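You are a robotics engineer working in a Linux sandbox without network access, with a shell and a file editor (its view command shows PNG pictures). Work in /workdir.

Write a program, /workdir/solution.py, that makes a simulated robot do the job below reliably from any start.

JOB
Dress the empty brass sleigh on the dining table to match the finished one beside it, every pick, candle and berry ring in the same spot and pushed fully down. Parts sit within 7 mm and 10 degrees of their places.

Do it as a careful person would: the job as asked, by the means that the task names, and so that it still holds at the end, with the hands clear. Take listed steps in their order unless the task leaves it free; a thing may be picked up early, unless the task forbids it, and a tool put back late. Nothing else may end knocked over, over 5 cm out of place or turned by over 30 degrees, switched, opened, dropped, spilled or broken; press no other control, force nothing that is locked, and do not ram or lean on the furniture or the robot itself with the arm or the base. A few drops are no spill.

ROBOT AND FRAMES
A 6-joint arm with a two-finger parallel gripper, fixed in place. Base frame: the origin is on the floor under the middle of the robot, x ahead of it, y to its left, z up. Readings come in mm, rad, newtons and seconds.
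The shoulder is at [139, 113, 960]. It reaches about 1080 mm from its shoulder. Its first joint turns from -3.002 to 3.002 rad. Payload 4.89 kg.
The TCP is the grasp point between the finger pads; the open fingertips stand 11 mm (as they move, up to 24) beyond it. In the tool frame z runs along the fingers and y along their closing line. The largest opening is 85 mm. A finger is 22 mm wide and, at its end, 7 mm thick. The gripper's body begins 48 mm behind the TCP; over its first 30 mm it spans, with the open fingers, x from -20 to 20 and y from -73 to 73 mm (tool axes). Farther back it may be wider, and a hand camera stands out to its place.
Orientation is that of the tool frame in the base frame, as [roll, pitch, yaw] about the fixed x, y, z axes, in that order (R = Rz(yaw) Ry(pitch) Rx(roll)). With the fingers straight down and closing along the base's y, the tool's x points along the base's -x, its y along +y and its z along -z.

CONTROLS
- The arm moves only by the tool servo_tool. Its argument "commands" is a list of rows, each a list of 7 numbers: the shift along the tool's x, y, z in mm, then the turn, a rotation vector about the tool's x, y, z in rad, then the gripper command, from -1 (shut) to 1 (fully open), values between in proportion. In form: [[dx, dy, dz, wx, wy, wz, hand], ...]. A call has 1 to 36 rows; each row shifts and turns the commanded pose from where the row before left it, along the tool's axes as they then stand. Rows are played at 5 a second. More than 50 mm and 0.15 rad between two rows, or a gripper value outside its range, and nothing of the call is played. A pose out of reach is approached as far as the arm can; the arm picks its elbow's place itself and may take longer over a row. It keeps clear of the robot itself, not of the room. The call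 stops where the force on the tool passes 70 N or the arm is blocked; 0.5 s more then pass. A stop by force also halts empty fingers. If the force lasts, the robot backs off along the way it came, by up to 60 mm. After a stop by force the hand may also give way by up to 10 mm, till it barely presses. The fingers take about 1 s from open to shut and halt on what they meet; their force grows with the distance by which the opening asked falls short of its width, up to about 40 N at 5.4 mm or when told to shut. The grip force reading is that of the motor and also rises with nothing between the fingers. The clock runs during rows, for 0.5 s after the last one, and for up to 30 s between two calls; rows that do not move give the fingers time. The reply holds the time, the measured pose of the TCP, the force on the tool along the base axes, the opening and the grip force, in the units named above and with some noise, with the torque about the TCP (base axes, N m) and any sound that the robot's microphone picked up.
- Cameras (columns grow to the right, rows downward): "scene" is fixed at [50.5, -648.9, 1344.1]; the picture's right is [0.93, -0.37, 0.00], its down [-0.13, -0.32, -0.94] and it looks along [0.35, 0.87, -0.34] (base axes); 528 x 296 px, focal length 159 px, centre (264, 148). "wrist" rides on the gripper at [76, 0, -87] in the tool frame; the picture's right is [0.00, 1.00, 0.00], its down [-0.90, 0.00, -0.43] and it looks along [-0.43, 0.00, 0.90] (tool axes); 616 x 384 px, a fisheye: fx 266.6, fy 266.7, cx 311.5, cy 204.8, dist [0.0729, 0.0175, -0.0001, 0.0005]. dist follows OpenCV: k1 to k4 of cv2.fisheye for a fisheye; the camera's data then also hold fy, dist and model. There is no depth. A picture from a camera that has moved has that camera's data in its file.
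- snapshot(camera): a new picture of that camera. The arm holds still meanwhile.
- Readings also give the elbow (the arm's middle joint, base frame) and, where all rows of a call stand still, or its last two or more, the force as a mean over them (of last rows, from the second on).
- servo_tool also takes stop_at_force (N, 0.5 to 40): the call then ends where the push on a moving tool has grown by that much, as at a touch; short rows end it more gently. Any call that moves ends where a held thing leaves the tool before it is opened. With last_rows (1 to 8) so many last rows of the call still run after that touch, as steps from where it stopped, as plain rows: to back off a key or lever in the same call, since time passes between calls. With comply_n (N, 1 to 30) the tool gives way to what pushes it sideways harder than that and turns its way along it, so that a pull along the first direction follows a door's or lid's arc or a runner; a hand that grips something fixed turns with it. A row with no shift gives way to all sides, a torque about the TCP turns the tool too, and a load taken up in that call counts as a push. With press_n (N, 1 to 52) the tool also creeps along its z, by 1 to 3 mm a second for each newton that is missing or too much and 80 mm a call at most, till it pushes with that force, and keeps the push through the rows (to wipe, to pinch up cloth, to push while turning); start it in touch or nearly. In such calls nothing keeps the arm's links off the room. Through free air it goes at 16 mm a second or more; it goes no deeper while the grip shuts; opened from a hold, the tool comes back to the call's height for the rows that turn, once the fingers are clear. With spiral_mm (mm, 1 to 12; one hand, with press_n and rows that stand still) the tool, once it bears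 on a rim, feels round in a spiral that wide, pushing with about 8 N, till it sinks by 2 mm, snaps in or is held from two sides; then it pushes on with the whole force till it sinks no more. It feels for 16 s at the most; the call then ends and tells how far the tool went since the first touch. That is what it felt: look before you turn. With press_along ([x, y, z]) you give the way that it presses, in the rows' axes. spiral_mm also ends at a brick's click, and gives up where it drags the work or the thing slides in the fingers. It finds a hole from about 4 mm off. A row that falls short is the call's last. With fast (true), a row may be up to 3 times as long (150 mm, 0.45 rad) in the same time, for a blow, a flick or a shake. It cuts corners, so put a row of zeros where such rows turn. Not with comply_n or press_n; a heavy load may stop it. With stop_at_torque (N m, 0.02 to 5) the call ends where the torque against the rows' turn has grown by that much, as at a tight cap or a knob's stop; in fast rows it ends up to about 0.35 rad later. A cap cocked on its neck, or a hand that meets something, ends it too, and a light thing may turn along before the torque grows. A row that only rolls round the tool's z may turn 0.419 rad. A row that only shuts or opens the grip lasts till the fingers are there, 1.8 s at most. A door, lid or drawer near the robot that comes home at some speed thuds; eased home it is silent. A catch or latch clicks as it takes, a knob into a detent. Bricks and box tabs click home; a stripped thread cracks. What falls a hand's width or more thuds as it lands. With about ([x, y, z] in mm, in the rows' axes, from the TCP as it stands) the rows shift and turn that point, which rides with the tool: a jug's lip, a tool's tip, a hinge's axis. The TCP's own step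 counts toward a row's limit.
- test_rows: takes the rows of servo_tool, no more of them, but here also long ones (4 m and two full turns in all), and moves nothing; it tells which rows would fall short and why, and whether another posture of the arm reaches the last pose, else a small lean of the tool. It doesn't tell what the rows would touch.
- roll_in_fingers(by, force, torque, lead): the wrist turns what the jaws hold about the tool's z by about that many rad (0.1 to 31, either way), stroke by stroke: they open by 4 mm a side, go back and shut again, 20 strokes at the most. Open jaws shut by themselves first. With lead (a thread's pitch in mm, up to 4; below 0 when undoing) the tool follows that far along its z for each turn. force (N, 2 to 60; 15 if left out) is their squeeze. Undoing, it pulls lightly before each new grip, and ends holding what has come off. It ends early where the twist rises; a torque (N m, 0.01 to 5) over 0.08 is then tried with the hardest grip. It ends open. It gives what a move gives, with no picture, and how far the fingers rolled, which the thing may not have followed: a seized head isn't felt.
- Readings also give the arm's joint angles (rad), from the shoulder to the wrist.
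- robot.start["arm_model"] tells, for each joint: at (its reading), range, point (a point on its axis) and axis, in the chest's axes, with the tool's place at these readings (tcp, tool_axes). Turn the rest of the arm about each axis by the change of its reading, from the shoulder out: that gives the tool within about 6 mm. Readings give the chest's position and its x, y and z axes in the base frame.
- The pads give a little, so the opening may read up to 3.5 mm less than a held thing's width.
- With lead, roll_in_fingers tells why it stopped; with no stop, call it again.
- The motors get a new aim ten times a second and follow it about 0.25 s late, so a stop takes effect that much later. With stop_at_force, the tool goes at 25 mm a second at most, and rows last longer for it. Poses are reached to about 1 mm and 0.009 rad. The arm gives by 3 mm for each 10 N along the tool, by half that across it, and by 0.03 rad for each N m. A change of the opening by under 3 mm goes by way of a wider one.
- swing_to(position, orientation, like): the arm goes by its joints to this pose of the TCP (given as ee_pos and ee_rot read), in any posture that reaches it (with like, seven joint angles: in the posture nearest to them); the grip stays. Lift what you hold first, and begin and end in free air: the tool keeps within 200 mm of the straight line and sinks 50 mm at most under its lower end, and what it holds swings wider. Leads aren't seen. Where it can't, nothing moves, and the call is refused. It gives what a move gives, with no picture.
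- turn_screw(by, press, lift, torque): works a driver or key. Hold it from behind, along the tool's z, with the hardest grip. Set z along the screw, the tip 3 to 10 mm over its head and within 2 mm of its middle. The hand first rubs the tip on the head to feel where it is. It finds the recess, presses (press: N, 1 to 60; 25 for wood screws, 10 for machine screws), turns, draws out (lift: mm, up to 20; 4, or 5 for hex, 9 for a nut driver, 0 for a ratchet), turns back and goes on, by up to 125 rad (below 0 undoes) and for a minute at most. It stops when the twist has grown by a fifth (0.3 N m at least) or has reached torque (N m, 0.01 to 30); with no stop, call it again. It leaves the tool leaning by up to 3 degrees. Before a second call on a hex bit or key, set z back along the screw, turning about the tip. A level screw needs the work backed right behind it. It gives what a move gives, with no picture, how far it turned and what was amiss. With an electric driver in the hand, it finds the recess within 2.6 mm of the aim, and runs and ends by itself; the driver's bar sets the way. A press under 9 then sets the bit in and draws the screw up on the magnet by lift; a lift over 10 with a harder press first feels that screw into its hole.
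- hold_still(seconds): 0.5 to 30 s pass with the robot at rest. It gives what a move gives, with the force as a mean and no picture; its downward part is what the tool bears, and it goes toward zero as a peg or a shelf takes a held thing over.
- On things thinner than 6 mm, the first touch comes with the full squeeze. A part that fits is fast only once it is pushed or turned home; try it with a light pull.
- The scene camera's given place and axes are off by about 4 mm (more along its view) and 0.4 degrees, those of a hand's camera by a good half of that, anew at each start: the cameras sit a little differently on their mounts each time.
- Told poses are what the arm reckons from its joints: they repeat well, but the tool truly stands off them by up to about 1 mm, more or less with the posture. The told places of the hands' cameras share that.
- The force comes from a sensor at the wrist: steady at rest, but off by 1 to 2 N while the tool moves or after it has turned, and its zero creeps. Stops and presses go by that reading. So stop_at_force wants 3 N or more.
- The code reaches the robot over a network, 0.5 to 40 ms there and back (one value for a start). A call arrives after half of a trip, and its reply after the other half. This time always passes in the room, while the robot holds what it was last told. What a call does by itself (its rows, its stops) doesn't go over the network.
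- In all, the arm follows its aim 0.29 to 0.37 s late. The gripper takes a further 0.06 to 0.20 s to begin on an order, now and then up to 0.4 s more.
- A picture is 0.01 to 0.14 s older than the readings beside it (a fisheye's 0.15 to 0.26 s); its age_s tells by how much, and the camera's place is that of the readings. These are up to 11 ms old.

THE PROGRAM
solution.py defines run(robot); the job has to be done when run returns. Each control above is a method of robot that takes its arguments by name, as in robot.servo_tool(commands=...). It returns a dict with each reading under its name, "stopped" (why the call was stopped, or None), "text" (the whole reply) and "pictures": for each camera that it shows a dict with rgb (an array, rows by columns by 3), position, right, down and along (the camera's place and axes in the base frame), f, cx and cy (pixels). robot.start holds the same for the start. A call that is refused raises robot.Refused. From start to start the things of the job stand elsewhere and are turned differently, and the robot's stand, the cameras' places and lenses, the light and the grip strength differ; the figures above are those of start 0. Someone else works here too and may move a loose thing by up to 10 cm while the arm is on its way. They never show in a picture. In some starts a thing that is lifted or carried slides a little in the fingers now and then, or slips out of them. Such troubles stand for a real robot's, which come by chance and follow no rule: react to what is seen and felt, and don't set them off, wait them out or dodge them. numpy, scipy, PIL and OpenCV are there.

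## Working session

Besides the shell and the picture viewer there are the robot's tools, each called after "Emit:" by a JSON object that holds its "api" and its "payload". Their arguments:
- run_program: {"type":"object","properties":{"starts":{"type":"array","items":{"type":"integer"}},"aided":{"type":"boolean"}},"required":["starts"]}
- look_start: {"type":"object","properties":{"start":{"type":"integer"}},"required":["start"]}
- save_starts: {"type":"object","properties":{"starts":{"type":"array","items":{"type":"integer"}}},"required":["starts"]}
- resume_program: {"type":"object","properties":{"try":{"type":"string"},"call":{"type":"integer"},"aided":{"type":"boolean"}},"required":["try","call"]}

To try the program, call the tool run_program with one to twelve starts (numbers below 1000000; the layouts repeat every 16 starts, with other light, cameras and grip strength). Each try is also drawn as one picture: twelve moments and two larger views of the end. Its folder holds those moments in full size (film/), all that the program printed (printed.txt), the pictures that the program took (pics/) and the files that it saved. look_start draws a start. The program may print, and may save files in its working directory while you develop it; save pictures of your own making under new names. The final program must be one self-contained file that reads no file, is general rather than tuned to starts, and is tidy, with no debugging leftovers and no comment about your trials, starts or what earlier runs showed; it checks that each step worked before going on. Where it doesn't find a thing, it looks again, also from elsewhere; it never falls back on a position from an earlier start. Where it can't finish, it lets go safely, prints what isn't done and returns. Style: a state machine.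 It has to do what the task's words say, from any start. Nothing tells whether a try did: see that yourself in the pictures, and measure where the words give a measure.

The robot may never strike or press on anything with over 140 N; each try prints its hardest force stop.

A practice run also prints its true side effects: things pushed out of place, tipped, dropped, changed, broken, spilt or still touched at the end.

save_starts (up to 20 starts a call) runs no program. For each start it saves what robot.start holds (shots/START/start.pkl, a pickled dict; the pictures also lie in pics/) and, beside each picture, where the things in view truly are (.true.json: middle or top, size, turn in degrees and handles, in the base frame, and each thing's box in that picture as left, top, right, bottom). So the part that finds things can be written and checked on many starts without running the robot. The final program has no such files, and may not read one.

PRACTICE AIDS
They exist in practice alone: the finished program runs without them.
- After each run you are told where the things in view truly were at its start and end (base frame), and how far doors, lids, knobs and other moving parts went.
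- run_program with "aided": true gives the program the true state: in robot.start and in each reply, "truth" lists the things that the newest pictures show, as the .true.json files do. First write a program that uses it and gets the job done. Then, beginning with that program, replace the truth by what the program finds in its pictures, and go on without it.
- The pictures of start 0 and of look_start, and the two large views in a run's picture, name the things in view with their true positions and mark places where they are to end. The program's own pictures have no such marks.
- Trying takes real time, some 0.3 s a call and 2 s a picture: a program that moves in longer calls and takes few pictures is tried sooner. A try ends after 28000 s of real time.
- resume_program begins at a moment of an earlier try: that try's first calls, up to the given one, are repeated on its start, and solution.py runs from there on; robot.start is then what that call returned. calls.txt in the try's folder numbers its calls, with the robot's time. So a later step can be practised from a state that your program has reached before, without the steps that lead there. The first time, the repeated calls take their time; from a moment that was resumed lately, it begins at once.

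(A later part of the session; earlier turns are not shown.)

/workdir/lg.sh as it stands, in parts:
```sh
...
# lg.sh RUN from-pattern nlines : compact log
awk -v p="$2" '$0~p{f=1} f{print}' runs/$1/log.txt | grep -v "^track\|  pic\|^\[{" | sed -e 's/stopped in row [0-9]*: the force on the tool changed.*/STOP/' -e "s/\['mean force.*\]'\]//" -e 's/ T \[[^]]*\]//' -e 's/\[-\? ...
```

```bash
cd /workdir; r=$(ls runs | tail -1); sed -e 's/stopped in row [0-9]*: the force on the tool changed.*/STOP/' -e "s/\['mean force.*\]'\]//" -e 's/ T \[[^]]*\]//' -e 's/\[-\?3\.1[0-9]*, /[/' runs/$r/log.txt | cut -c1-170 | head -70
```

```text
RESUMED 301 carry
STATE carry cone 3 tries 0 tilt 30 lean [-0.5, 0.0, 0.0] held [26.31, -0.07, 56.25] @ 301
  # 302 travel<carry t 470.7 [803.1, -212.5, 907.9] [0.527, -3.051] F [-0.2, 0.1, -0.2] w 34.1 39.9  ['mean force: [-0.15, 0.33, -0.27]', 'heard: thud']
  pic 0 carry<g ('brass sleigh', [848.0, -238.0, 822.0], 0, -86.0) ('cone pick', [798.0, -214.0, 888.0], 53, -76.0)
STATE align cone 3 tries 0 @ 303
  # 304 align<g t 472.6 [807.5, -213.5, 893.0] [0.527, -3.051] F [-0.1, -0.1, -0.3] w 34.1 39.7  
  pic 1 align<g ('brass sleigh', [848.0, -238.0, 822.0], 0, -86.0) ('cone pick', [803.0, -215.0, 873.0], 53, -76.0)
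find_tip see_foot exp [813.58, -211.82, 831.68] hole [805.02, -212.75, 823.0] seen None
  # 306 align<g t 475.4 [779.6, -215.4, 893.7] [0.527, -3.051] F [0.4, 0.5, -0.5] w 34.1 39.6  
  pic 2 align<g ('brass sleigh', [848.0, -238.0, 822.0], 0, -86.0) ('cone pick', [775.0, -216.0, 874.0], 53, -76.0)
find_tip see_foot exp [785.55, -213.4, 832.45] hole [818.73, -211.97, 823.0] seen None
  # 308 align<g t 478.3 [813.1, -213.2, 894.0] [0.527, -3.051] F [-0.3, -0.3, 0.3] w 34.1 39.3  
  pic 3 align<g ('brass sleigh', [848.0, -238.0, 822.0], 0, -86.0) ('cone pick', [808.0, -214.0, 874.0], 53, -76.0)
find_tip see_foot exp [819.26, -211.53, 832.66] hole [810.98, -212.47, 823.0] seen None
  # 310 align<g t 481.0 [785.1, -215.2, 893.8] [0.527, -3.051] F [0.5, 0.3, -0.3] w 34.1 39.7  
  pic 4 align<g ('brass sleigh', [848.0, -238.0, 822.0], 0, -86.0) ('cone pick', [780.0, -216.0, 874.0], 53, -76.0)
find_tip see_foot exp [791.17, -213.56, 832.27] hole [818.28, -212.4, 823.0] seen None
  # 312 align<g t 483.7 [812.7, -213.2, 894.0] [0.527, -3.051] F [-0.6, 0.1, -0.3] w 34.1 40.3  
  pic 5 align<g ('brass sleigh', [848.0, -238.0, 822.0], 0, -86.0) ('cone pick', [808.0, -214.0, 874.0], 53, -76.0)
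find_tip see_foot exp [818.75, -211.21, 832.56] hole [810.53, -211.9, 823.0] seen None
  # 314 align<g t 486.4 [785.4, -214.9, 894.2] [0.527, -3.051] F [0.0, -0.2, 0.3] w 34.1 39.9  
  pic 6 align<g ('brass sleigh', [848.0, -238.0, 822.0], 0, -86.0) ('cone pick', [780.0, -216.0, 874.0], 53, -76.0)
find_tip see_foot exp [791.07, -212.99, 832.98] hole [818.77, -212.15, 823.0] seen None
STATE insert cone 3 tries 0 tilt 30 lean [-0.5, 0.0, 0.0] held [26.31, -0.07, 56.25] @ 315
  # 316 set_down<insert t 489.1 [812.2, -213.2, 884.6] [0.525, -3.053] F [-0.1, 0.0, -0.1] w 34.1 39.6  
  # 317 set_down<insert t 491.2 [812.2, -213.6, 863.2] [0.527, -3.053] F [0.2, -0.2, 0.0] w 34.1 39.6 STOP
STATE release cone 3 tries 0 tilt 30 lean [-0.5, 0.0, 0.0] held [26.31, -0.07, 56.25] @ 317
  # 318 release<g t 492.7 [812.8, -213.1, 859.9] [0.523, -3.051] F [-0.5, 0.0, 6.5] w 33.5 39.3  
  # 319 release<g t 494.1 [812.6, -213.4, 857.2] [0.523, -3.051] F [-0.7, 0.0, 7.0] w 33.5 40.0  
  # 320 grip<let_go t 496.0 [812.4, -213.4, 857.3] [0.525, -3.051] F [-0.2, 0.4, 0.3] w 41.2 0.1  
  # 321 let_go<release t 497.6 [812.9, -213.2, 883.8] [0.525, -3.051] F [-0.3, 0.3, -0.6] w 41.2 0.0  
STATE verify cone 3 tries 0 @ 321
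  pic 7 verify<g ('brass sleigh', [848.0, -238.0, 822.0], 0, -86.0) ('cone pick', [823.0, -213.0, 845.0], 120, -92.0)
sight_part verify cone 0.4 [811.27, -212.15, 798.0] off 7.5
STATE locate blue ball 4 tries 0 @ 322
  # 323 travel<locate t 499.2 [812.7, -213.0, 912.8] [0.525, -3.051] F [0.0, 0.2, -0.3] w 41.2 0.1  
  # 324 travel<locate t 500.7 [720.8, -282.6, 913.1] [0.527, 2.908] F [0.2, 0.0, 0.8] w 41.2 0.1  
  # 325 travel<locate t 503.5 [720.7, -282.2, 870.2] [0.525, 2.91] F [-0.7, 0.1, 0.4] w 41.2 0.1  
  # 326 grip<locate t 505.2 [720.8, -282.2, 870.3] [0.52, 2.913] F [-0.3, 0.0, 0.2] w 52.4 0.1  
  pic 8 locate<g ('brass sleigh', [848.0, -238.0, 822.0], 0, -86.0) ('cone pick', [823.0, -213.0, 845.0], 120, -92.0)
sight_part locate blue ball 0.0 [709.0, -294.4, 765.3] off 16.97
STATE search blue ball 4 tries 0 @ 327
  # 328 travel<rise t 506.7 [719.3, -282.3, 1000.3] [0.52, 2.913] F [-0.3, -0.2, -0.3] w 52.4 0.1  
  # 329 travel<rise t 508.0 [640.6, -282.7, 999.8] [0.271, -3.142] F [0.4, 0.8, -0.8] w 52.4 0.1  
  # 330 travel<rise t 509.6 [639.9, -281.3, 1099.7] [0.257, -3.14] F [0.5, 1.0, -1.1] w 52.4 0.0  
  # 331 grip<rise t 511.5 [639.9, -281.3, 1099.6] [0.257, -3.14] F [0.6, 0.8, -0.6] w 85.2 0.0  
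  # 332 look_from<search t 513.9 [641.4, -49.4, 1080.7] [0.263, -3.142] F [0.2, 0.7, -0.6] w 85.2 0.1  
  pic 9 look_from<search ('brass sleigh', [848.0, -238.0, 822.0], 0, -86.0) ('cone pick', [823.0, -213.0, 845.0], 120, -92.0)
  # 334 look_from<search t 516.6 [640.3, -299.7, 1080.4] [0.263, -3.142] F [0.5, 1.0, -0.4] w 85.2 0.0  
  pic 10 look_from<search ('brass sleigh', [848.0, -238.0, 822.0], 0, -86.0) ('cone pick', [823.0, -213.0, 845.0], 120, -92.0)
  # 336 look_from<search t 519.3 [640.8, -549.4, 1079.4] [0.263, -3.142] F [-0.1, 0.9, -0.5] w 85.2 0.0  
  pic 11 look_from<search ('brass sleigh', [848.0, -238.0, 822.0], 0, -86.0) ('cone pick', [823.0, -213.0, 845.0], 120, -92.0)
  # 338 look_from<search t 521.8 [787.1, -382.2, 1010.9] [0.267, -3.134] F [0.2, 0.8, -0.9] w 85.2 0.1  
  pic 12 look_from<search ('brass sleigh', [848.0, -238.0, 822.0], 0, -86.0) ('cone pick', [823.0, -213.0, 845.0], 120, -92.0)
  # 340 look_from<search t 523.9 [787.3, -233.0, 1010.0] [0.262, -3.14] F [0.4, 1.3, -0.8] w 85.2 0.1  
  pic 13 look_from<search ('brass sleigh', [848.0, -238.0, 822.0], 0, -86.0) ('cone pick', [823.0, -213.0, 845.0], 120, -92.0)
  # 342 look_from<search t 525.9 [787.2, -103.4, 1008.8] [0.262, -3.138] F [0.4, 0.7, -0.5] w 85.2 0.0  
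  pic 14 look_from<search ('brass sleigh', [848.0, -238.0, 822.0], 0, -86.0) ('cone pick', [823.0, -213.0, 845.0], 120, -92.0)
  # 344 look_from<search t 527.8 [788.0, 16.7, 1011.9] [0.262, -3.141] F [0.5, 0.4, -0.6] w 85.2 0.0  
  pic 15 look_from<search ('brass sleigh', [848.0, -238.0, 822.0], 0, -86.0) ('cone pick', [823.0, -213.0, 845.0], 120, -92.0)
  # 346 look_from<search t 529.9 [787.5, 156.7, 1009.9] [0.262, -3.141] F [0.3, 0.4, -0.5] w 85.2 0.0  
  pic 16 look_from<search ('brass sleigh', [848.0, -238.0, 822.0], 0, -86.0) ('cone pick', [823.0, -213.0, 845.0], 120, -92.0)
  # 348 look_from<search t 531.6 [748.3, 75.4, 1011.1] [0.269, -2.792] F [0.4, 1.8, -0.9] w 85.2 0.0  
  pic 17 look_from<search ('brass sleigh', [848.0, -238.0, 822.0], 0, -86.0) ('cone pick', [823.0, -213.0, 845.0], 120, -92.0)
  # 350 look_from<search t 533.3 [738.9, -5.5, 1010.5] [0.344, -2.789] F [0.9, 1.3, -1.8] w 85.2 0.0  
  pic 18 look_from<search ('brass sleigh', [848.0, -238.0, 822.0], 0, -86.0) ('cone pick', [823.0, -213.0, 845.0], 120, -92.0)
  # 352 look_from<search t 535.4 [721.7, -177.0, 979.1] [0.351, 3.136] F [-0.3, 0.9, -0.7] w 85.2 0.1  
  pic 19 look_from<search ('brass sleigh', [848.0, -238.0, 822.0], 0, -86.0) ('cone pick', [823.0, -213.0, 845.0], 120, -92.0)
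  # 354 look_from<search t 537.3 [722.3, -316.3, 982.0] [0.264, -3.138] F [0.6, 0.8, -0.3] w 85.2 0.2  
  pic 20 look_from<search ('brass sleigh', [848.0, -238.0, 822.0], 0, -86.0) ('cone pick', [823.0, -213.0, 845.0], 120, -92.0)
```

```bash
cd /workdir && wc -l src/*.py && cat src/j_job.py
```

```text
  123 src/a_head.py
  194 src/b_geo.py
   63 src/c_hand.py
   81 src/d_foam.py
  111 src/e_plan.py
  186 src/f_parts.py
  134 src/g_fallen.py
   80 src/h_grasp.py
  652 src/j_job.py
 1624 total
# ---------------------------------------------------------------- the job

# Where the foot is set down, try by try, along the line of sight and across it.
FEELERS = np.array([(0, 0, 0), (0, 0, 0), (-1.2, 0, 0), (1.2, 0, 0), (0, 1.2, 0), (0, -1.2, 0)]
                   + [0.62 * np.sqrt(n) * turn(137.5 * n)[:, 0] * (1.2, 1, 0) for n in range(4, 32)])
ATTEMPTS = 8

# Where pictures are taken from: x and y from a thing's middle, height, yaw and tilt.
WIDE_LOOKS = [(640, y, 1080, 0, 15) for y in (-50, -300, -550)]
OVERHEAD_LOOKS = [(-50, y, 1010, 0, 15) for y in (-150, 0, 130, 250, 390)]
BLOCK_LOOKS = ((-20, -20, 1010, 20, 15), (-30, -100, 1010, 20, 20))
RAIL_LOOKS = ((0, 70, 980, 0, 20), (0, -70, 980, 0, 15))
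CLOSE_LOOKS = ((-160, 120, 980, -20, 30), (-200, 20, 940, 0, 30), (-130, 0, 1000, 0, 15))


class Stuck(Exception):
    """The present step cannot be done."""


class Job:
    """A state machine: each state is a method that returns the next one."""

    def __init__(self, robot):
        self.hand = Hand(robot)
        self.sleigh = self.model = None
        self.racks, self.card, self.parts = [], [], []
        self.plan = []  # pairs of kind and hole, in the order of work
        self.attempts = Counter()
        self.before, self.stock = [], []  # views of the table, and its parts, as they were found
        self.wander = np.zeros(3)  # shifts the places that pictures are taken from
        self.part = self.hole = None
        self.held = None  # the held part's foot and axis in the tool frame
        self.pivot = None  # the point of that axis that lies between the pads
        self.source = None  # the pose at which it was taken
        self.pick_yaw = self.place_yaw = self.tilt = None
        self.target = None
        self.petals = None  # how a poinsettia looks before it is taken
        self.tries = 0
        self.felt = False  # whether a touch has told the height of the held part's foot
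        self.lean = np.array([-0.5, 0.0, 0.0])  # how far off the seen hole the foot goes in best

    def run(self):
        state = self.survey
        while state:
            try:
                state = state()
            except (Stuck, self.hand.robot.Refused) as reason:
                print(f"Trouble: {reason}.")
                if state in (self.survey, self.lay_down, self.inspect):
                    break
                self.part.refusals += 1
                state = self.lay_down if self.held else self.choose
        faults = [f"the {kind.name} in hole {hole + 1}" for kind, hole in self.undone()]
        faults += [f"the turn of the {p.kind.name} in hole {p.hole + 1}" for p in self.parts if abs(p.askew) > 8]
        for fault in faults if self.stock else ["all of the job"]:
            print(f"Not done: {fault}.")
        if self.stock and not faults:
            print("The sleigh is dressed.")

    # What is where.

    def undone(self):
        return [(kind, hole) for kind, hole in self.plan
                if not any(p.kind is kind and p.hole == hole for p in self.parts)]

    def lost(self, kind):
        return kind.count - sum(p.kind is kind for p in self.parts)

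    def seated(self, kind, hole):
        return Part(kind, self.sleigh.place(HOLES[hole], kind.seat), TAPER.mouth if kind is TAPER else FOAM, hole=hole)

    def pattern(self):
        return [Part(kind, self.model.place(HOLES[hole], kind.seat)) for kind, hole in self.plan]

    def open_holes(self):
        return [i for i in range(len(HOLES)) if all(p.hole != i for p in self.parts)]

    def shift_sleigh(self, frame):
        self.sleigh = frame
        for part in self.parts:
            if part.hole is not None:
                part.foot = frame.place(HOLES[part.hole], part.kind.seat)

    def track_sleigh(self, view):
        """Follow small shifts of the sleigh by the open holes near the hand; gives those that show."""
        near = [i for i in self.open_holes() if apart(HOLES[i], HOLES[self.hole]) < 110]
        seen = {i: find_eyelet(view, self.sleigh.place(HOLES[i], FOAM)) for i in near}
        seen = {i: point for i, point in seen.items() if point is not None}
        if seen:
            self.shift_sleigh(fit_frame(HOLES[list(seen)], np.array(list(seen.values())), self.sleigh))
        return seen

    def follow_sleigh(self, views):
        placed = [p for p in self.parts if p.hole is not None and p.kind is not RING]
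        self.shift_sleigh(find_again(views, self.sleigh, placed, HOLES[self.open_holes()]))

    def follow_racks(self, views):
        """Find a rack again by the parts that should be in it, while they are enough to go by."""
        for rack, (frame, slots) in enumerate(self.racks):
            parts = [p for p in self.parts if p.rack == rack and p is not self.part]
            moved = find_again(views, frame, parts) if len(parts) > 2 else frame
            self.racks[rack] = moved, slots
            for part in self.stock:
                if part.rack == rack:
                    part.foot = moved.place(frame.local(part.foot), part.foot[2])
                    part.yaw += moved.yaw - frame.yaw

    def find_lost(self, views, kind):
        """Add a part that has fallen to the known ones, if it shows. It may have fallen into its place."""
        # Behind where a pick stood, something of its colour may have come to show; not so behind a ring.
        vacated = [part for part in self.stock if kind is RING and part.kind is RING]
        known = [part for part in self.stock if part not in vacated] + self.parts + self.pattern()
        ground = height_map(np.array(self.fixtures()))
        marked = [mark_new(view, old, kind, ground, known, vacated) for view, old in zip(views, self.before)]
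        if part := find_fallen(marked, kind, ground, self.sleigh):
            upright = part.axis[2] > 0.9 or kind is RING
            places = [self.seated(*step) for step in self.undone() if step[0] is kind]
            home = [place for place in places if upright and np.linalg.norm(place.head - part.head) < 10]
            self.parts.append(home[0] if home else part)

    def fixtures(self):
        racks = [block(frame.origin, RACK_TOP, half=half, yaw=frame.yaw)
                 for (frame, _), half in zip(self.racks, RACK_HALVES)]
        return sleigh_blocks(self.sleigh) + sleigh_blocks(self.model) + racks

    def obstacles(self, without=None):
        # The table's own ornaments stand beyond the sleighs.
        blocks = self.fixtures() + self.card + [block(self.sleigh.origin + (330, 200, 0), 1150, half=(200, 400))]
        for part in self.pattern():
            blocks += part_blocks(part.kind, part.foot, spare=4)
        for part in self.parts:
            if part is not without:
                blocks += part_blocks(part.kind, part.foot, part.axis)
        return np.array(blocks)

    def foot(self):
        return self.hand.position + self.hand.rotation @ self.held[0]

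    def holding(self):
        return self.hand.opening > 9

    # Getting about.

    def travel(self, position, rotation, cruise=TABLE):
        """Take the hand, and what it holds, clear over everything to a pose; True if it gets there."""
        hand = self.hand
        balls = hand_balls(hand.opening)
        if self.held:
            balls = np.vstack([balls, part_balls(self.part.kind, *self.held)])
        poses = route(balls, hand.pose, (position, rotation), self.obstacles(self.part if self.held else None), cruise)
        if poses is None:
            raise Stuck("there is no clear way within reach")
        for pose in poses[:-1]:
            if len(path(hand.pose, pose, 2, 0.02)) > 2 and not hand.move(*pose):
                return False
        if hand.position[2] > position[2] + 5:
            return hand.move(position, rotation, pace=5, rest=2, stop_at_force=6)
        return hand.move(position, rotation, rest=2)

    def look_from(self, position, rotation):
        self.hand.move(position, rotation, rest=2)
        return self.hand.look()

    def look_round(self, middle, stations):
        return [self.look_from(at(middle + (x, y, 0), z) + self.wander, attitude(yaw, tilt))
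                for x, y, z, yaw, tilt in stations]

    def rise(self):
        """Take the hand up and back from the work, and open it if it is empty."""
        hand = self.hand
        self.travel(np.array([640, np.clip(hand.position[1], -550, -50), 1100]), attitude(0, 15), cruise=1000)
        if not self.held:
            hand.grip(85)

    def room(self, foot, lift, width, yaws, tilt):
        """How well the hand fits round the part at a place, for each yaw."""
        balls, blocks = hand_balls(width), near(self.obstacles(self.part), foot, 260)
        # The cup and the taper that a part goes onto are not in its way.
        blocks = blocks[(apart(blocks, foot) > 1) | (blocks[:, 4] > 0)]
        rooms = []
        for yaw in yaws:
            rotation = attitude(yaw, tilt)
            tcp = foot - rotation @ self.held[0] if self.held else self.part.kind.tcp(foot, rotation)
            # Chairs stand to the left, so the wrist stays to the right of what is there.
            usable = in_reach(tcp + lift * UP, rotation) and (tcp[1] < 0 or yaw > 10)
            rooms.append(min(clearance(balls, (tcp, rotation), blocks), 7) if usable else -np.inf)
        return np.array(rooms)

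    def whim(self):
        """How much chance may sway a choice, so that a step that fails is tried in another way."""
        return 0.7 * (self.attempts[self.part.kind, self.hole] - 1)

    def yaws(self, middle):
        """The yaws at which the hand may work, and what speaks against each."""
        swings = np.arange(-70.0, 71.0, 5.0) if self.part.kind is not REINDEER else np.zeros(1)
        return middle + swings, abs(swings) / 30 + self.whim() * np.random.rand(len(swings))

    def room_to_set(self, yaws, tilt):
        kind = self.part.kind
        return self.room(self.seated(kind, self.hole).foot, kind.mouth - kind.seat + 25, kind.width + 6, yaws, tilt)

    def placings(self, tilt):
        """The yaws for setting the part, and the merit of each."""
        yaws, flaws = self.yaws((self.sleigh.yaw + 90) % 180 - 90)
        return yaws, self.room_to_set(yaws, tilt) - flaws

    def choose_approach(self):
        """Set the tilt, and the yaws for taking and for setting the part; gives the room for taking it."""
        part, kind = self.part, self.part.kind
        way = part.foot - self.seated(kind, self.hole).foot
        pick, flaws = self.yaws((part.yaw + 45) % 90 - 45 if kind is REINDEER else bearing(way + (600, 0, 0)))
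        best, choice = -np.inf, None
        for tilt in (30, 35, 40, 45):
            room = self.room(part.foot, kind.hover - kind.grip + 5, kind.width + 16, pick, tilt)
            place, put = self.placings(tilt)
            twists = np.ceil((abs(self.lacking_turn(pick[:, None], place)) - 2.5) / 90)
            merits = (room - flaws)[:, None] + put - 4 * twists - tilt / 5
            i, j = peak(merits)
            if merits[i, j] > best:
                best, choice = merits[i, j], (tilt, pick[i], place[j], room[i])
        if choice is None:
            raise Stuck(f"the {kind.name} or its place is out of reach")
        self.tilt, self.pick_yaw, self.place_yaw, room = choice
        self.place_yaw += (self.lacking_turn(self.pick_yaw, self.place_yaw) + 2.5) % 5 - 2.5
        return room

    def resting_pose(self, held):
        """Where a part so held can be laid down on the open table round the rail, or None."""
        rail = at(self.racks[1][0].origin, TABLE)
        blocks, edge = self.obstacles(self.part), block(rail - (172, 0, 0), 1000, half=(100, 900))
        spots = patch(rail + (48, -130, 0), (72, 330), 12).reshape(-1, 3)
        spots = spots[level_gaps(spots, blocks).min(axis=1) > 25]
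        # It is best carried no farther than need be, and not near the table's edge.
        merits = (spots[:, 0] - rail[0]) / 12 - apart(spots, self.part.head) / 60
        return resting_pose(self.part.kind, held, list(zip(spots, merits)), blocks, edge)

    def held_at(self, pose):
        return (self.part.foot - pose[0]) @ pose[1], self.part.axis @ pose[1]

    def close(self, pivot):
        """Shut the fingers on the part; True if it is held."""
        self.hand.grip(0)
        self.source, self.pivot, self.tries, self.felt = self.hand.pose, pivot, 0, False
        return self.holding()

    def take(self, check=False):
        """Go down round the standing part from above it and close on it; True if it is held."""
        hand, part = self.hand, self.part
        tcp, spare = part.kind.tcp(part.foot, hand.rotation), hand.opening - part.kind.width
        hand.move(at(tcp, hand.position[2]))
        there = hand.move(tcp, pace=5, rest=1, stop_at_force=6)
        if there and check:
            score, foot = sight_part([hand.look()], part.kind, part.foot, 8, part.hidden)
            there = score > 0.2 and abs((foot - part.foot) @ hand.rotation[:, 1]) < 6
        pivot = (at(part.foot, tcp[2]) - tcp) @ hand.rotation
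        if there and self.close(pivot) and (not check or abs(hand.opening - part.kind.width) < 9):
            self.held = self.held_at((at(tcp, hand.position[2]), hand.rotation))
            return True
        self.let_go(spare)
        return False

    def let_go(self, spare):
        """Open by so much more than the part is wide, and rise clear of it."""
        hand = self.hand
        hand.grip(self.part.kind.width + spare)
        self.held = None
        hand.move(hand.position + 30 * UP, pace=8, rest=1)

    def hover_height(self):
        """The height at which the foot shows clear of what it is to enter."""
        kind = self.part.kind
        eye = attitude(0, self.tilt) @ (View.MOUNT - self.held[0])
        return kind.mouth + (2 + 9.5 * eye[2] / -eye[0] if kind.mouth == HOLE_MOUTH else 9)

    def lacking_turn(self, pick_yaw, place_yaw):
        """How far a part that is taken and set at these yaws would be from facing as the sleigh does."""
        lack = self.sleigh.yaw - self.part.yaw - (place_yaw - pick_yaw)
        return self.part.kind.facing * ((lack + 180) % 360 - 180)

    # The states.

    def survey(self):
        """Look over the table, and find both sleighs and the racks."""
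        hand = self.hand
        self.attempts["survey"] += 1
        if self.attempts["survey"] > 5:
            raise Stuck("the sleighs and their parts cannot be made out")
        self.wander = np.random.uniform((-30, -40, 0), (10, 40, 20)) * (self.attempts["survey"] > 1)
        hand.grip(85)
        hand.move(at(hand.position, 1150))
        hand.move(np.array([600, -100, 1150]), attitude(0, 10))
        wide = self.look_round(np.zeros(3), WIDE_LOOKS)
        hand.calibrate(wide, table_colour(wide))
        sleigh = face_right_way(wide, find_sleigh(wide))
< truncated lines 306-359 >
...undone:
                free = [p for p in self.parts if p.kind is kind and p.hole is None]
                self.attempts[kind, hole] += 1 if free else 3
                if not free:
                    return self.search
                # A fallen part may lie in the way, so it comes first, till it has proved hard to get.
                hard = self.attempts[kind] > 3
                self.part, self.hole = min(free, key=lambda p: (p.fallen == hard, p.refusals, sum(p.foot[:2]))), hole
                return self.retrieve if self.part.fallen else self.locate
        return self.inspect

    def search(self):
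        """Look over the whole table again for whatever has been moved or has fallen."""
        self.rise()
        views = [self.look_from(view.tcp, view.rotation) for view in self.before]
        of_racks = views[:2] + views[8:12]
        self.follow_sleigh(views[3:7])
        self.follow_racks(of_racks)
        self.card = card_blocks(views[1:3] + views[-3:], self.model)
        self.parts = [part for part in self.parts if part.hole is not None]
        for part in self.stock:
            if part.rack is not None and self.lost(part.kind):
                if sight_part(of_racks, part.kind, part.foot, 5, part.hidden)[0] > 0.2:
                    self.parts.append(part)
        # A ring on its edge can pass for a flat one, so each failure asks for a better likeness.
        self.add_rings(views, 0.33 + self.whim() / 20)
        for kind in filter(self.lost, ORDER):
            self.find_lost(views, kind)
        return self.choose

    def locate(self):
        """Hover over the standing part and see exactly where it is."""
        hand, part = self.hand, self.part
        if hand.opening > 80:
            hand.grip(part.kind.width + 16)
        for _ in range(3):
            if self.choose_approach() < 1 and part.kind is RING:
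                return self.retrieve
            if not self.travel(part.foot + part.kind.hover * UP, attitude(self.pick_yaw, self.tilt)):
                break
            hand.grip(part.kind.width + 16)
            view = hand.look()
            score, foot = sight_part([view], part.kind, part.foot, 12, part.hidden)
            if score < 0.2:
                break
            moved, part.foot = apart(foot, part.foot), foot
            if part.kind is POINSETTIA:
                self.petals = petals(view, foot, part.yaw)
            if moved < 8:
                return self.twist if abs(self.lacking_turn(self.pick_yaw, self.place_yaw)) > 2 else self.grasp
        return self.search

    def retrieve(self):
        """Take a part that has fallen or is hemmed in, in whatever way there is room for."""
        hand, part = self.hand, self.part
        self.attempts[part.kind] += 1
        table = block(self.racks[1][0].origin + (380, 0, 0), TABLE - 2.5, half=(500, 1000))
        ways = grasps(part, np.vstack([near(self.obstacles(part), part.head, 330), table]), self.whim() / 2)
        grasp = next((way for way in ways if way.final or self.resting_pose(self.held_at(way.pose))), None)
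        if grasp is None:
            raise Stuck(f"there is no room to take the {part.kind.name}")
        position, rotation = grasp.pose
        self.rise()
        hand.grip(part.kind.width + 14)
        if self.travel(position - RUN_UP * rotation[:, 2], rotation):
            hand.move(position, pace=4, rest=1, stop_at_force=5)
        if not (np.linalg.norm(hand.position - position) < 6 and self.close(grasp.contact)):
            self.let_go(14)
            return self.search
        self.held = self.held_at(hand.pose)
        if not hand.move(hand.position + 40 * UP, pace=5, stop_at_force=10) or not self.holding():
            return self.dropped
        if not grasp.final:
            return self.lay_down
        yaws, merits = self.placings(grasp.tilt)
        self.tilt, self.place_yaw = grasp.tilt, yaws[merits.argmax()]
        return self.carry

    def lay_down(self):
        """Lay the held part on the open table, or else where it was taken, to take it anew from there."""
        hand = self.hand
        position, rotation = self.resting_pose(self.held) or self.source
        with suppress(Stuck):
            self.travel(position + 25 * UP, rotation)
        if not self.holding():
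            return self.dropped
        hand.move(at(hand.position, position[2] - 2), pace=4, stop_at_force=10)
        self.let_go(14)
        return self.search

    def twist(self):
        """Give the part up to a quarter turn in its slot, so that it will face as the sleigh does."""
        hand, part = self.hand, self.part
        stroke = np.clip(self.lacking_turn(self.pick_yaw, self.place_yaw), -90, 90)
        first = (part.yaw + 45 + stroke / 2) % 90 - 45 - stroke / 2
        if not (self.travel(part.foot + part.kind.hover * UP, attitude(first, 0)) and self.take()):
            return self.search
        hand.move(hand.position, attitude(first + stroke, 0), rest=1)
        part.yaw += stroke
        self.let_go(16)
        return self.locate

    def grasp(self):
        """Take the part and draw it out of its slot. A stem that binds there brings its rack up too."""
        hand = self.hand
        idle = hand.load()
        if not self.take(check=True):
            return self.search
        for lift in (8, 24):
            lifted, load = hand.move(hand.position + lift * UP, pace=8), hand.load()
            if not (lifted and self.holding()):
                return self.dropped
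            if load > idle + 1.3:
                return self.put_back
        return self.carry

    def put_back(self):
        """Set down the rack that hangs on the part, to take the part in another way."""
        print(f"The {self.part.kind.name} binds in its slot.")
        self.hand.move(self.source[0], pace=3, stop_at_force=10)
        self.let_go(16)
        return self.choose

    def carry(self):
        rotation = attitude(self.place_yaw, self.tilt)
        above = self.sleigh.place(HOLES[self.hole], self.hover_height() + 14)
        self.travel(above - rotation @ self.held[0], rotation)
        if not self.holding():
            return self.dropped
        if self.track_sleigh(self.hand.look()) or self.tries:
            return self.align
        self.tries += 1
        return self.follow

    def follow(self):
        """The sleigh's holes are not where they were: find it again, part in hand."""
        self.rise()
        self.follow_sleigh(self.look_round(np.zeros(3), WIDE_LOOKS))
        return self.carry

    def see_foot(self, view, hole):
        """Where the held part's foot is in a view, or None."""
        kind, foot = self.part.kind, view.tcp + view.rotation @ self.held[0]
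        if kind.mouth == HOLE_MOUTH:
            return find_tip(view, foot, hole)
        score, seen = sight_part([view], TAPER_END if kind is TAPER else RING, foot, 20, TABLE)
        return seen if score > 0.3 else None

    def align(self):
        """Hover just over the hole, and see where the foot truly is."""
        hand, kind, axes = self.hand, self.part.kind, turn(self.place_yaw)
        hole, back = self.sleigh.place(HOLES[self.hole], FOAM), 0
        for _ in range(6):
            hover = at(hole - back * axes[:, 0], self.hover_height())
            if not hand.move(hand.position + hover - self.foot(), pace=5, rest=2, stop_at_force=5):
                self.feel_foot()
            view = hand.look()
            if not self.holding():
                return self.dropped
            hole = self.track_sleigh(view).get(self.hole, self.sleigh.place(HOLES[self.hole], FOAM))
            seen = self.see_foot(view, hole)
            if seen is None:
                # A tip that has swung out beyond the foam shows once the hand draws back.
                back = 20 - back
                continue
            self.held, back = (view.rotation.T @ (seen - view.tcp), self.held[1]), 0
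            if kind is not RING and apart(seen, view.tcp + view.rotation @ self.pivot) > 8:
                self.straighten()
            elif apart(seen, hole) < 2.5:
                break
        if seen is None and self.part.fallen:
            raise Stuck(f"the foot of the {kind.name} does not show")
        if self.felt and not kind.facing and self.tries < len(FEELERS) / 2 and self.make_room():
            return self.carry
        self.target = hole + axes @ (self.lean + FEELERS[self.tries] * (1 if kind.mouth == HOLE_MOUTH else 2))
        return self.insert

    def make_room(self):
        """Choose another yaw if a part that has slid would bring the fingers near its neighbours; True if so."""
        yaws, _ = self.yaws((self.sleigh.yaw + 90) % 180 - 90)
        now, *rooms = self.room_to_set([self.place_yaw, *yaws], self.tilt)
        if now > 3 or max(rooms) < now + 1.5:
            return False
        self.place_yaw, self.tries = yaws[np.argmax(rooms)], self.tries + 1
        return True

    def feel_foot(self):
        """The foot bears on the rim of its hole, which tells how far it is from the fingers. Rise off it."""
        hand = self.hand
        self.held = self.held[0] + hand.rotation.T @ UP * (self.part.kind.mouth - self.foot()[2]), self.held[1]
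        hand.move(hand.position + (self.hover_height() - self.foot()[2]) * UP, pace=5, rest=2)

    def straighten(self):
        """Turn the hand about the foot till a part that has swung in the fingers is upright."""
        foot, shaft = self.foot(), self.held[0] - self.pivot
        ahead, _, up = attitude(0, self.tilt) @ shaft
        self.tilt = np.clip(self.tilt - np.degrees(np.arctan2(ahead, -up)), 15, 55)
        sideways = Rotation.from_euler("x", -np.arcsin(shaft[1] / np.linalg.norm(shaft))).as_matrix()
        rotation = turn(self.place_yaw) @ sideways @ attitude(0, self.tilt)
        self.held = self.held[0], rotation.T @ UP
        self.hand.move(foot - rotation @ self.held[0], rotation, pace=2, rest=1, stop_at_force=5)

    def set_down(self, target, mouth, seat):
        """Lower the foot over a place till it meets something; gives how deep below the mouth it gets."""
        hand = self.hand
        if hand.move(hand.position + at(target, mouth + 1.5) - self.foot(), pace=4, stop_at_force=5):
            hand.move(hand.position + (seat - 9 - self.foot()[2]) * UP, pace=4, rest=2, stop_at_force=5)
        return mouth - self.foot()[2]

    def insert(self):
        """Lower the part into its hole. It may have slid up in the fingers, so a shallow stop proves nothing."""
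        hand, kind = self.hand, self.part.kind
        depth = self.set_down(self.target, kind.mouth, kind.seat)
        if not self.holding():
            return self.dropped
        if depth > (20 if kind is RING else 7 if self.felt else 12):
            if kind.mouth == HOLE_MOUTH:
                self.lean = np.clip(self.lean + 0.7 * FEELERS[self.tries], -2.3, 1.2)
            return self.release
        self.tries += 1
        if self.tries == len(FEELERS):
            raise Stuck(f"the {kind.name} does not go in")
        if -2 < depth < 1 and kind is not RING:
            self.feel_foot()
            self.felt = True
            return self.align
        hand.move(hand.position + (max(depth, 0) + self.hover_height() - kind.mouth) * UP, pace=8)
        return self.align if kind is RING else self.probe

    def probe(self):
        """Touch down beside the hole, to feel how far the foot is from the fingers."""
        hand, kind = self.hand, self.part.kind
        beside = self.target - 9 * turn(self.place_yaw)[:, 0]
        hand.move(hand.position + at(beside - self.foot(), 0))
        self.set_down(beside, kind.mouth, kind.mouth - 5)
        self.feel_foot()
        self.felt = True
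        return self.align

    def release(self):
        """Push the part fully down and let go of it."""
        hand, kind = self.hand, self.part.kind
        short = self.foot()[2] - kind.seat
        if short > 7 and kind is not RING:
            self.straighten()
        if short > 2:
            hand.move(hand.position - (short + 4) * UP, pace=3, rest=1, stop_at_force=10)
        hand.move(hand.position - 3 * UP, rest=3)
        self.let_go(6)
        return self.verify

    def verify(self, slack=np.inf):
        """See that the part stands in its place. A poinsettia may have rolled in the fingers."""
        seated, view = self.seated(self.part.kind, self.hole), self.hand.look()
        score, foot = sight_part([view], seated.kind, seated.foot, 10, seated.hidden)
        self.parts.remove(self.part)
        if score < 0.22 or apart(foot, seated.foot) > slack:
            return self.search
        if seated.kind is POINSETTIA and self.petals is not None:
            seated.askew = petals_turn(self.petals, view, foot, self.sleigh.yaw)
        self.part = seated
        self.parts.append(seated)
        return self.adjust if abs(seated.askew) > 4 and self.attempts["adjust", self.hole] < 4 else self.choose

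    def adjust(self):
        """Take the seated part again, and turn it in its hole as far as there is room for the fingers."""
        part, tilt = self.part, 30
        self.attempts["adjust", self.hole] += 1
        stroke, swings = np.clip(-part.askew, -12, 12), np.arange(-30.0, 31.0, 2.0)
        rooms = np.min([self.room_to_set(self.place_yaw + swings + by, tilt) for by in (0, stroke / 2, stroke)], axis=0)
        first = self.place_yaw + swings[np.argmax(rooms - abs(swings) / 30)]
        above = part.foot + part.kind.hover * UP
        if not (rooms.max() > -2 and self.travel(above, attitude(first, tilt)) and self.take()):
            return self.choose
        self.tilt, self.place_yaw = tilt, first + stroke
        rotation = attitude(self.place_yaw, tilt)
        self.hand.move(self.foot() - rotation @ self.held[0], rotation, pace=0.5)
        return self.release

    def dropped(self):
        """The part has slipped out. It may have fallen into its place."""
        over_place = np.linalg.norm(self.foot() - self.sleigh.place(HOLES[self.hole], self.part.kind.mouth)) < 35
        print(f"The {self.part.kind.name} has slipped out.")
        self.let_go(6)
        return self.verify(slack=8) if over_place else self.search

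    def inspect(self):
        """Look the sleigh over and draw back. What is missing gets one more round of tries."""
        def shows(part):
            return part.kind is CUP or sight_part(views, part.kind, part.foot, 8, part.hidden)[0] > 0.1

        self.rise()
        views = self.look_round(self.sleigh.origin + (70, 0, 0), OVERHEAD_LOOKS[:3])
        self.rise()
        self.parts = [part for part in self.parts if part.hole is None or shows(part)]
        self.attempts["inspect"] += 1
        if not self.undone() or self.attempts["inspect"] > 1:
            return None
        for step in self.plan:
            self.attempts[step] = min(self.attempts[step], ATTEMPTS // 2)
        return self.search


def run(robot):
    Job(robot).run()
```

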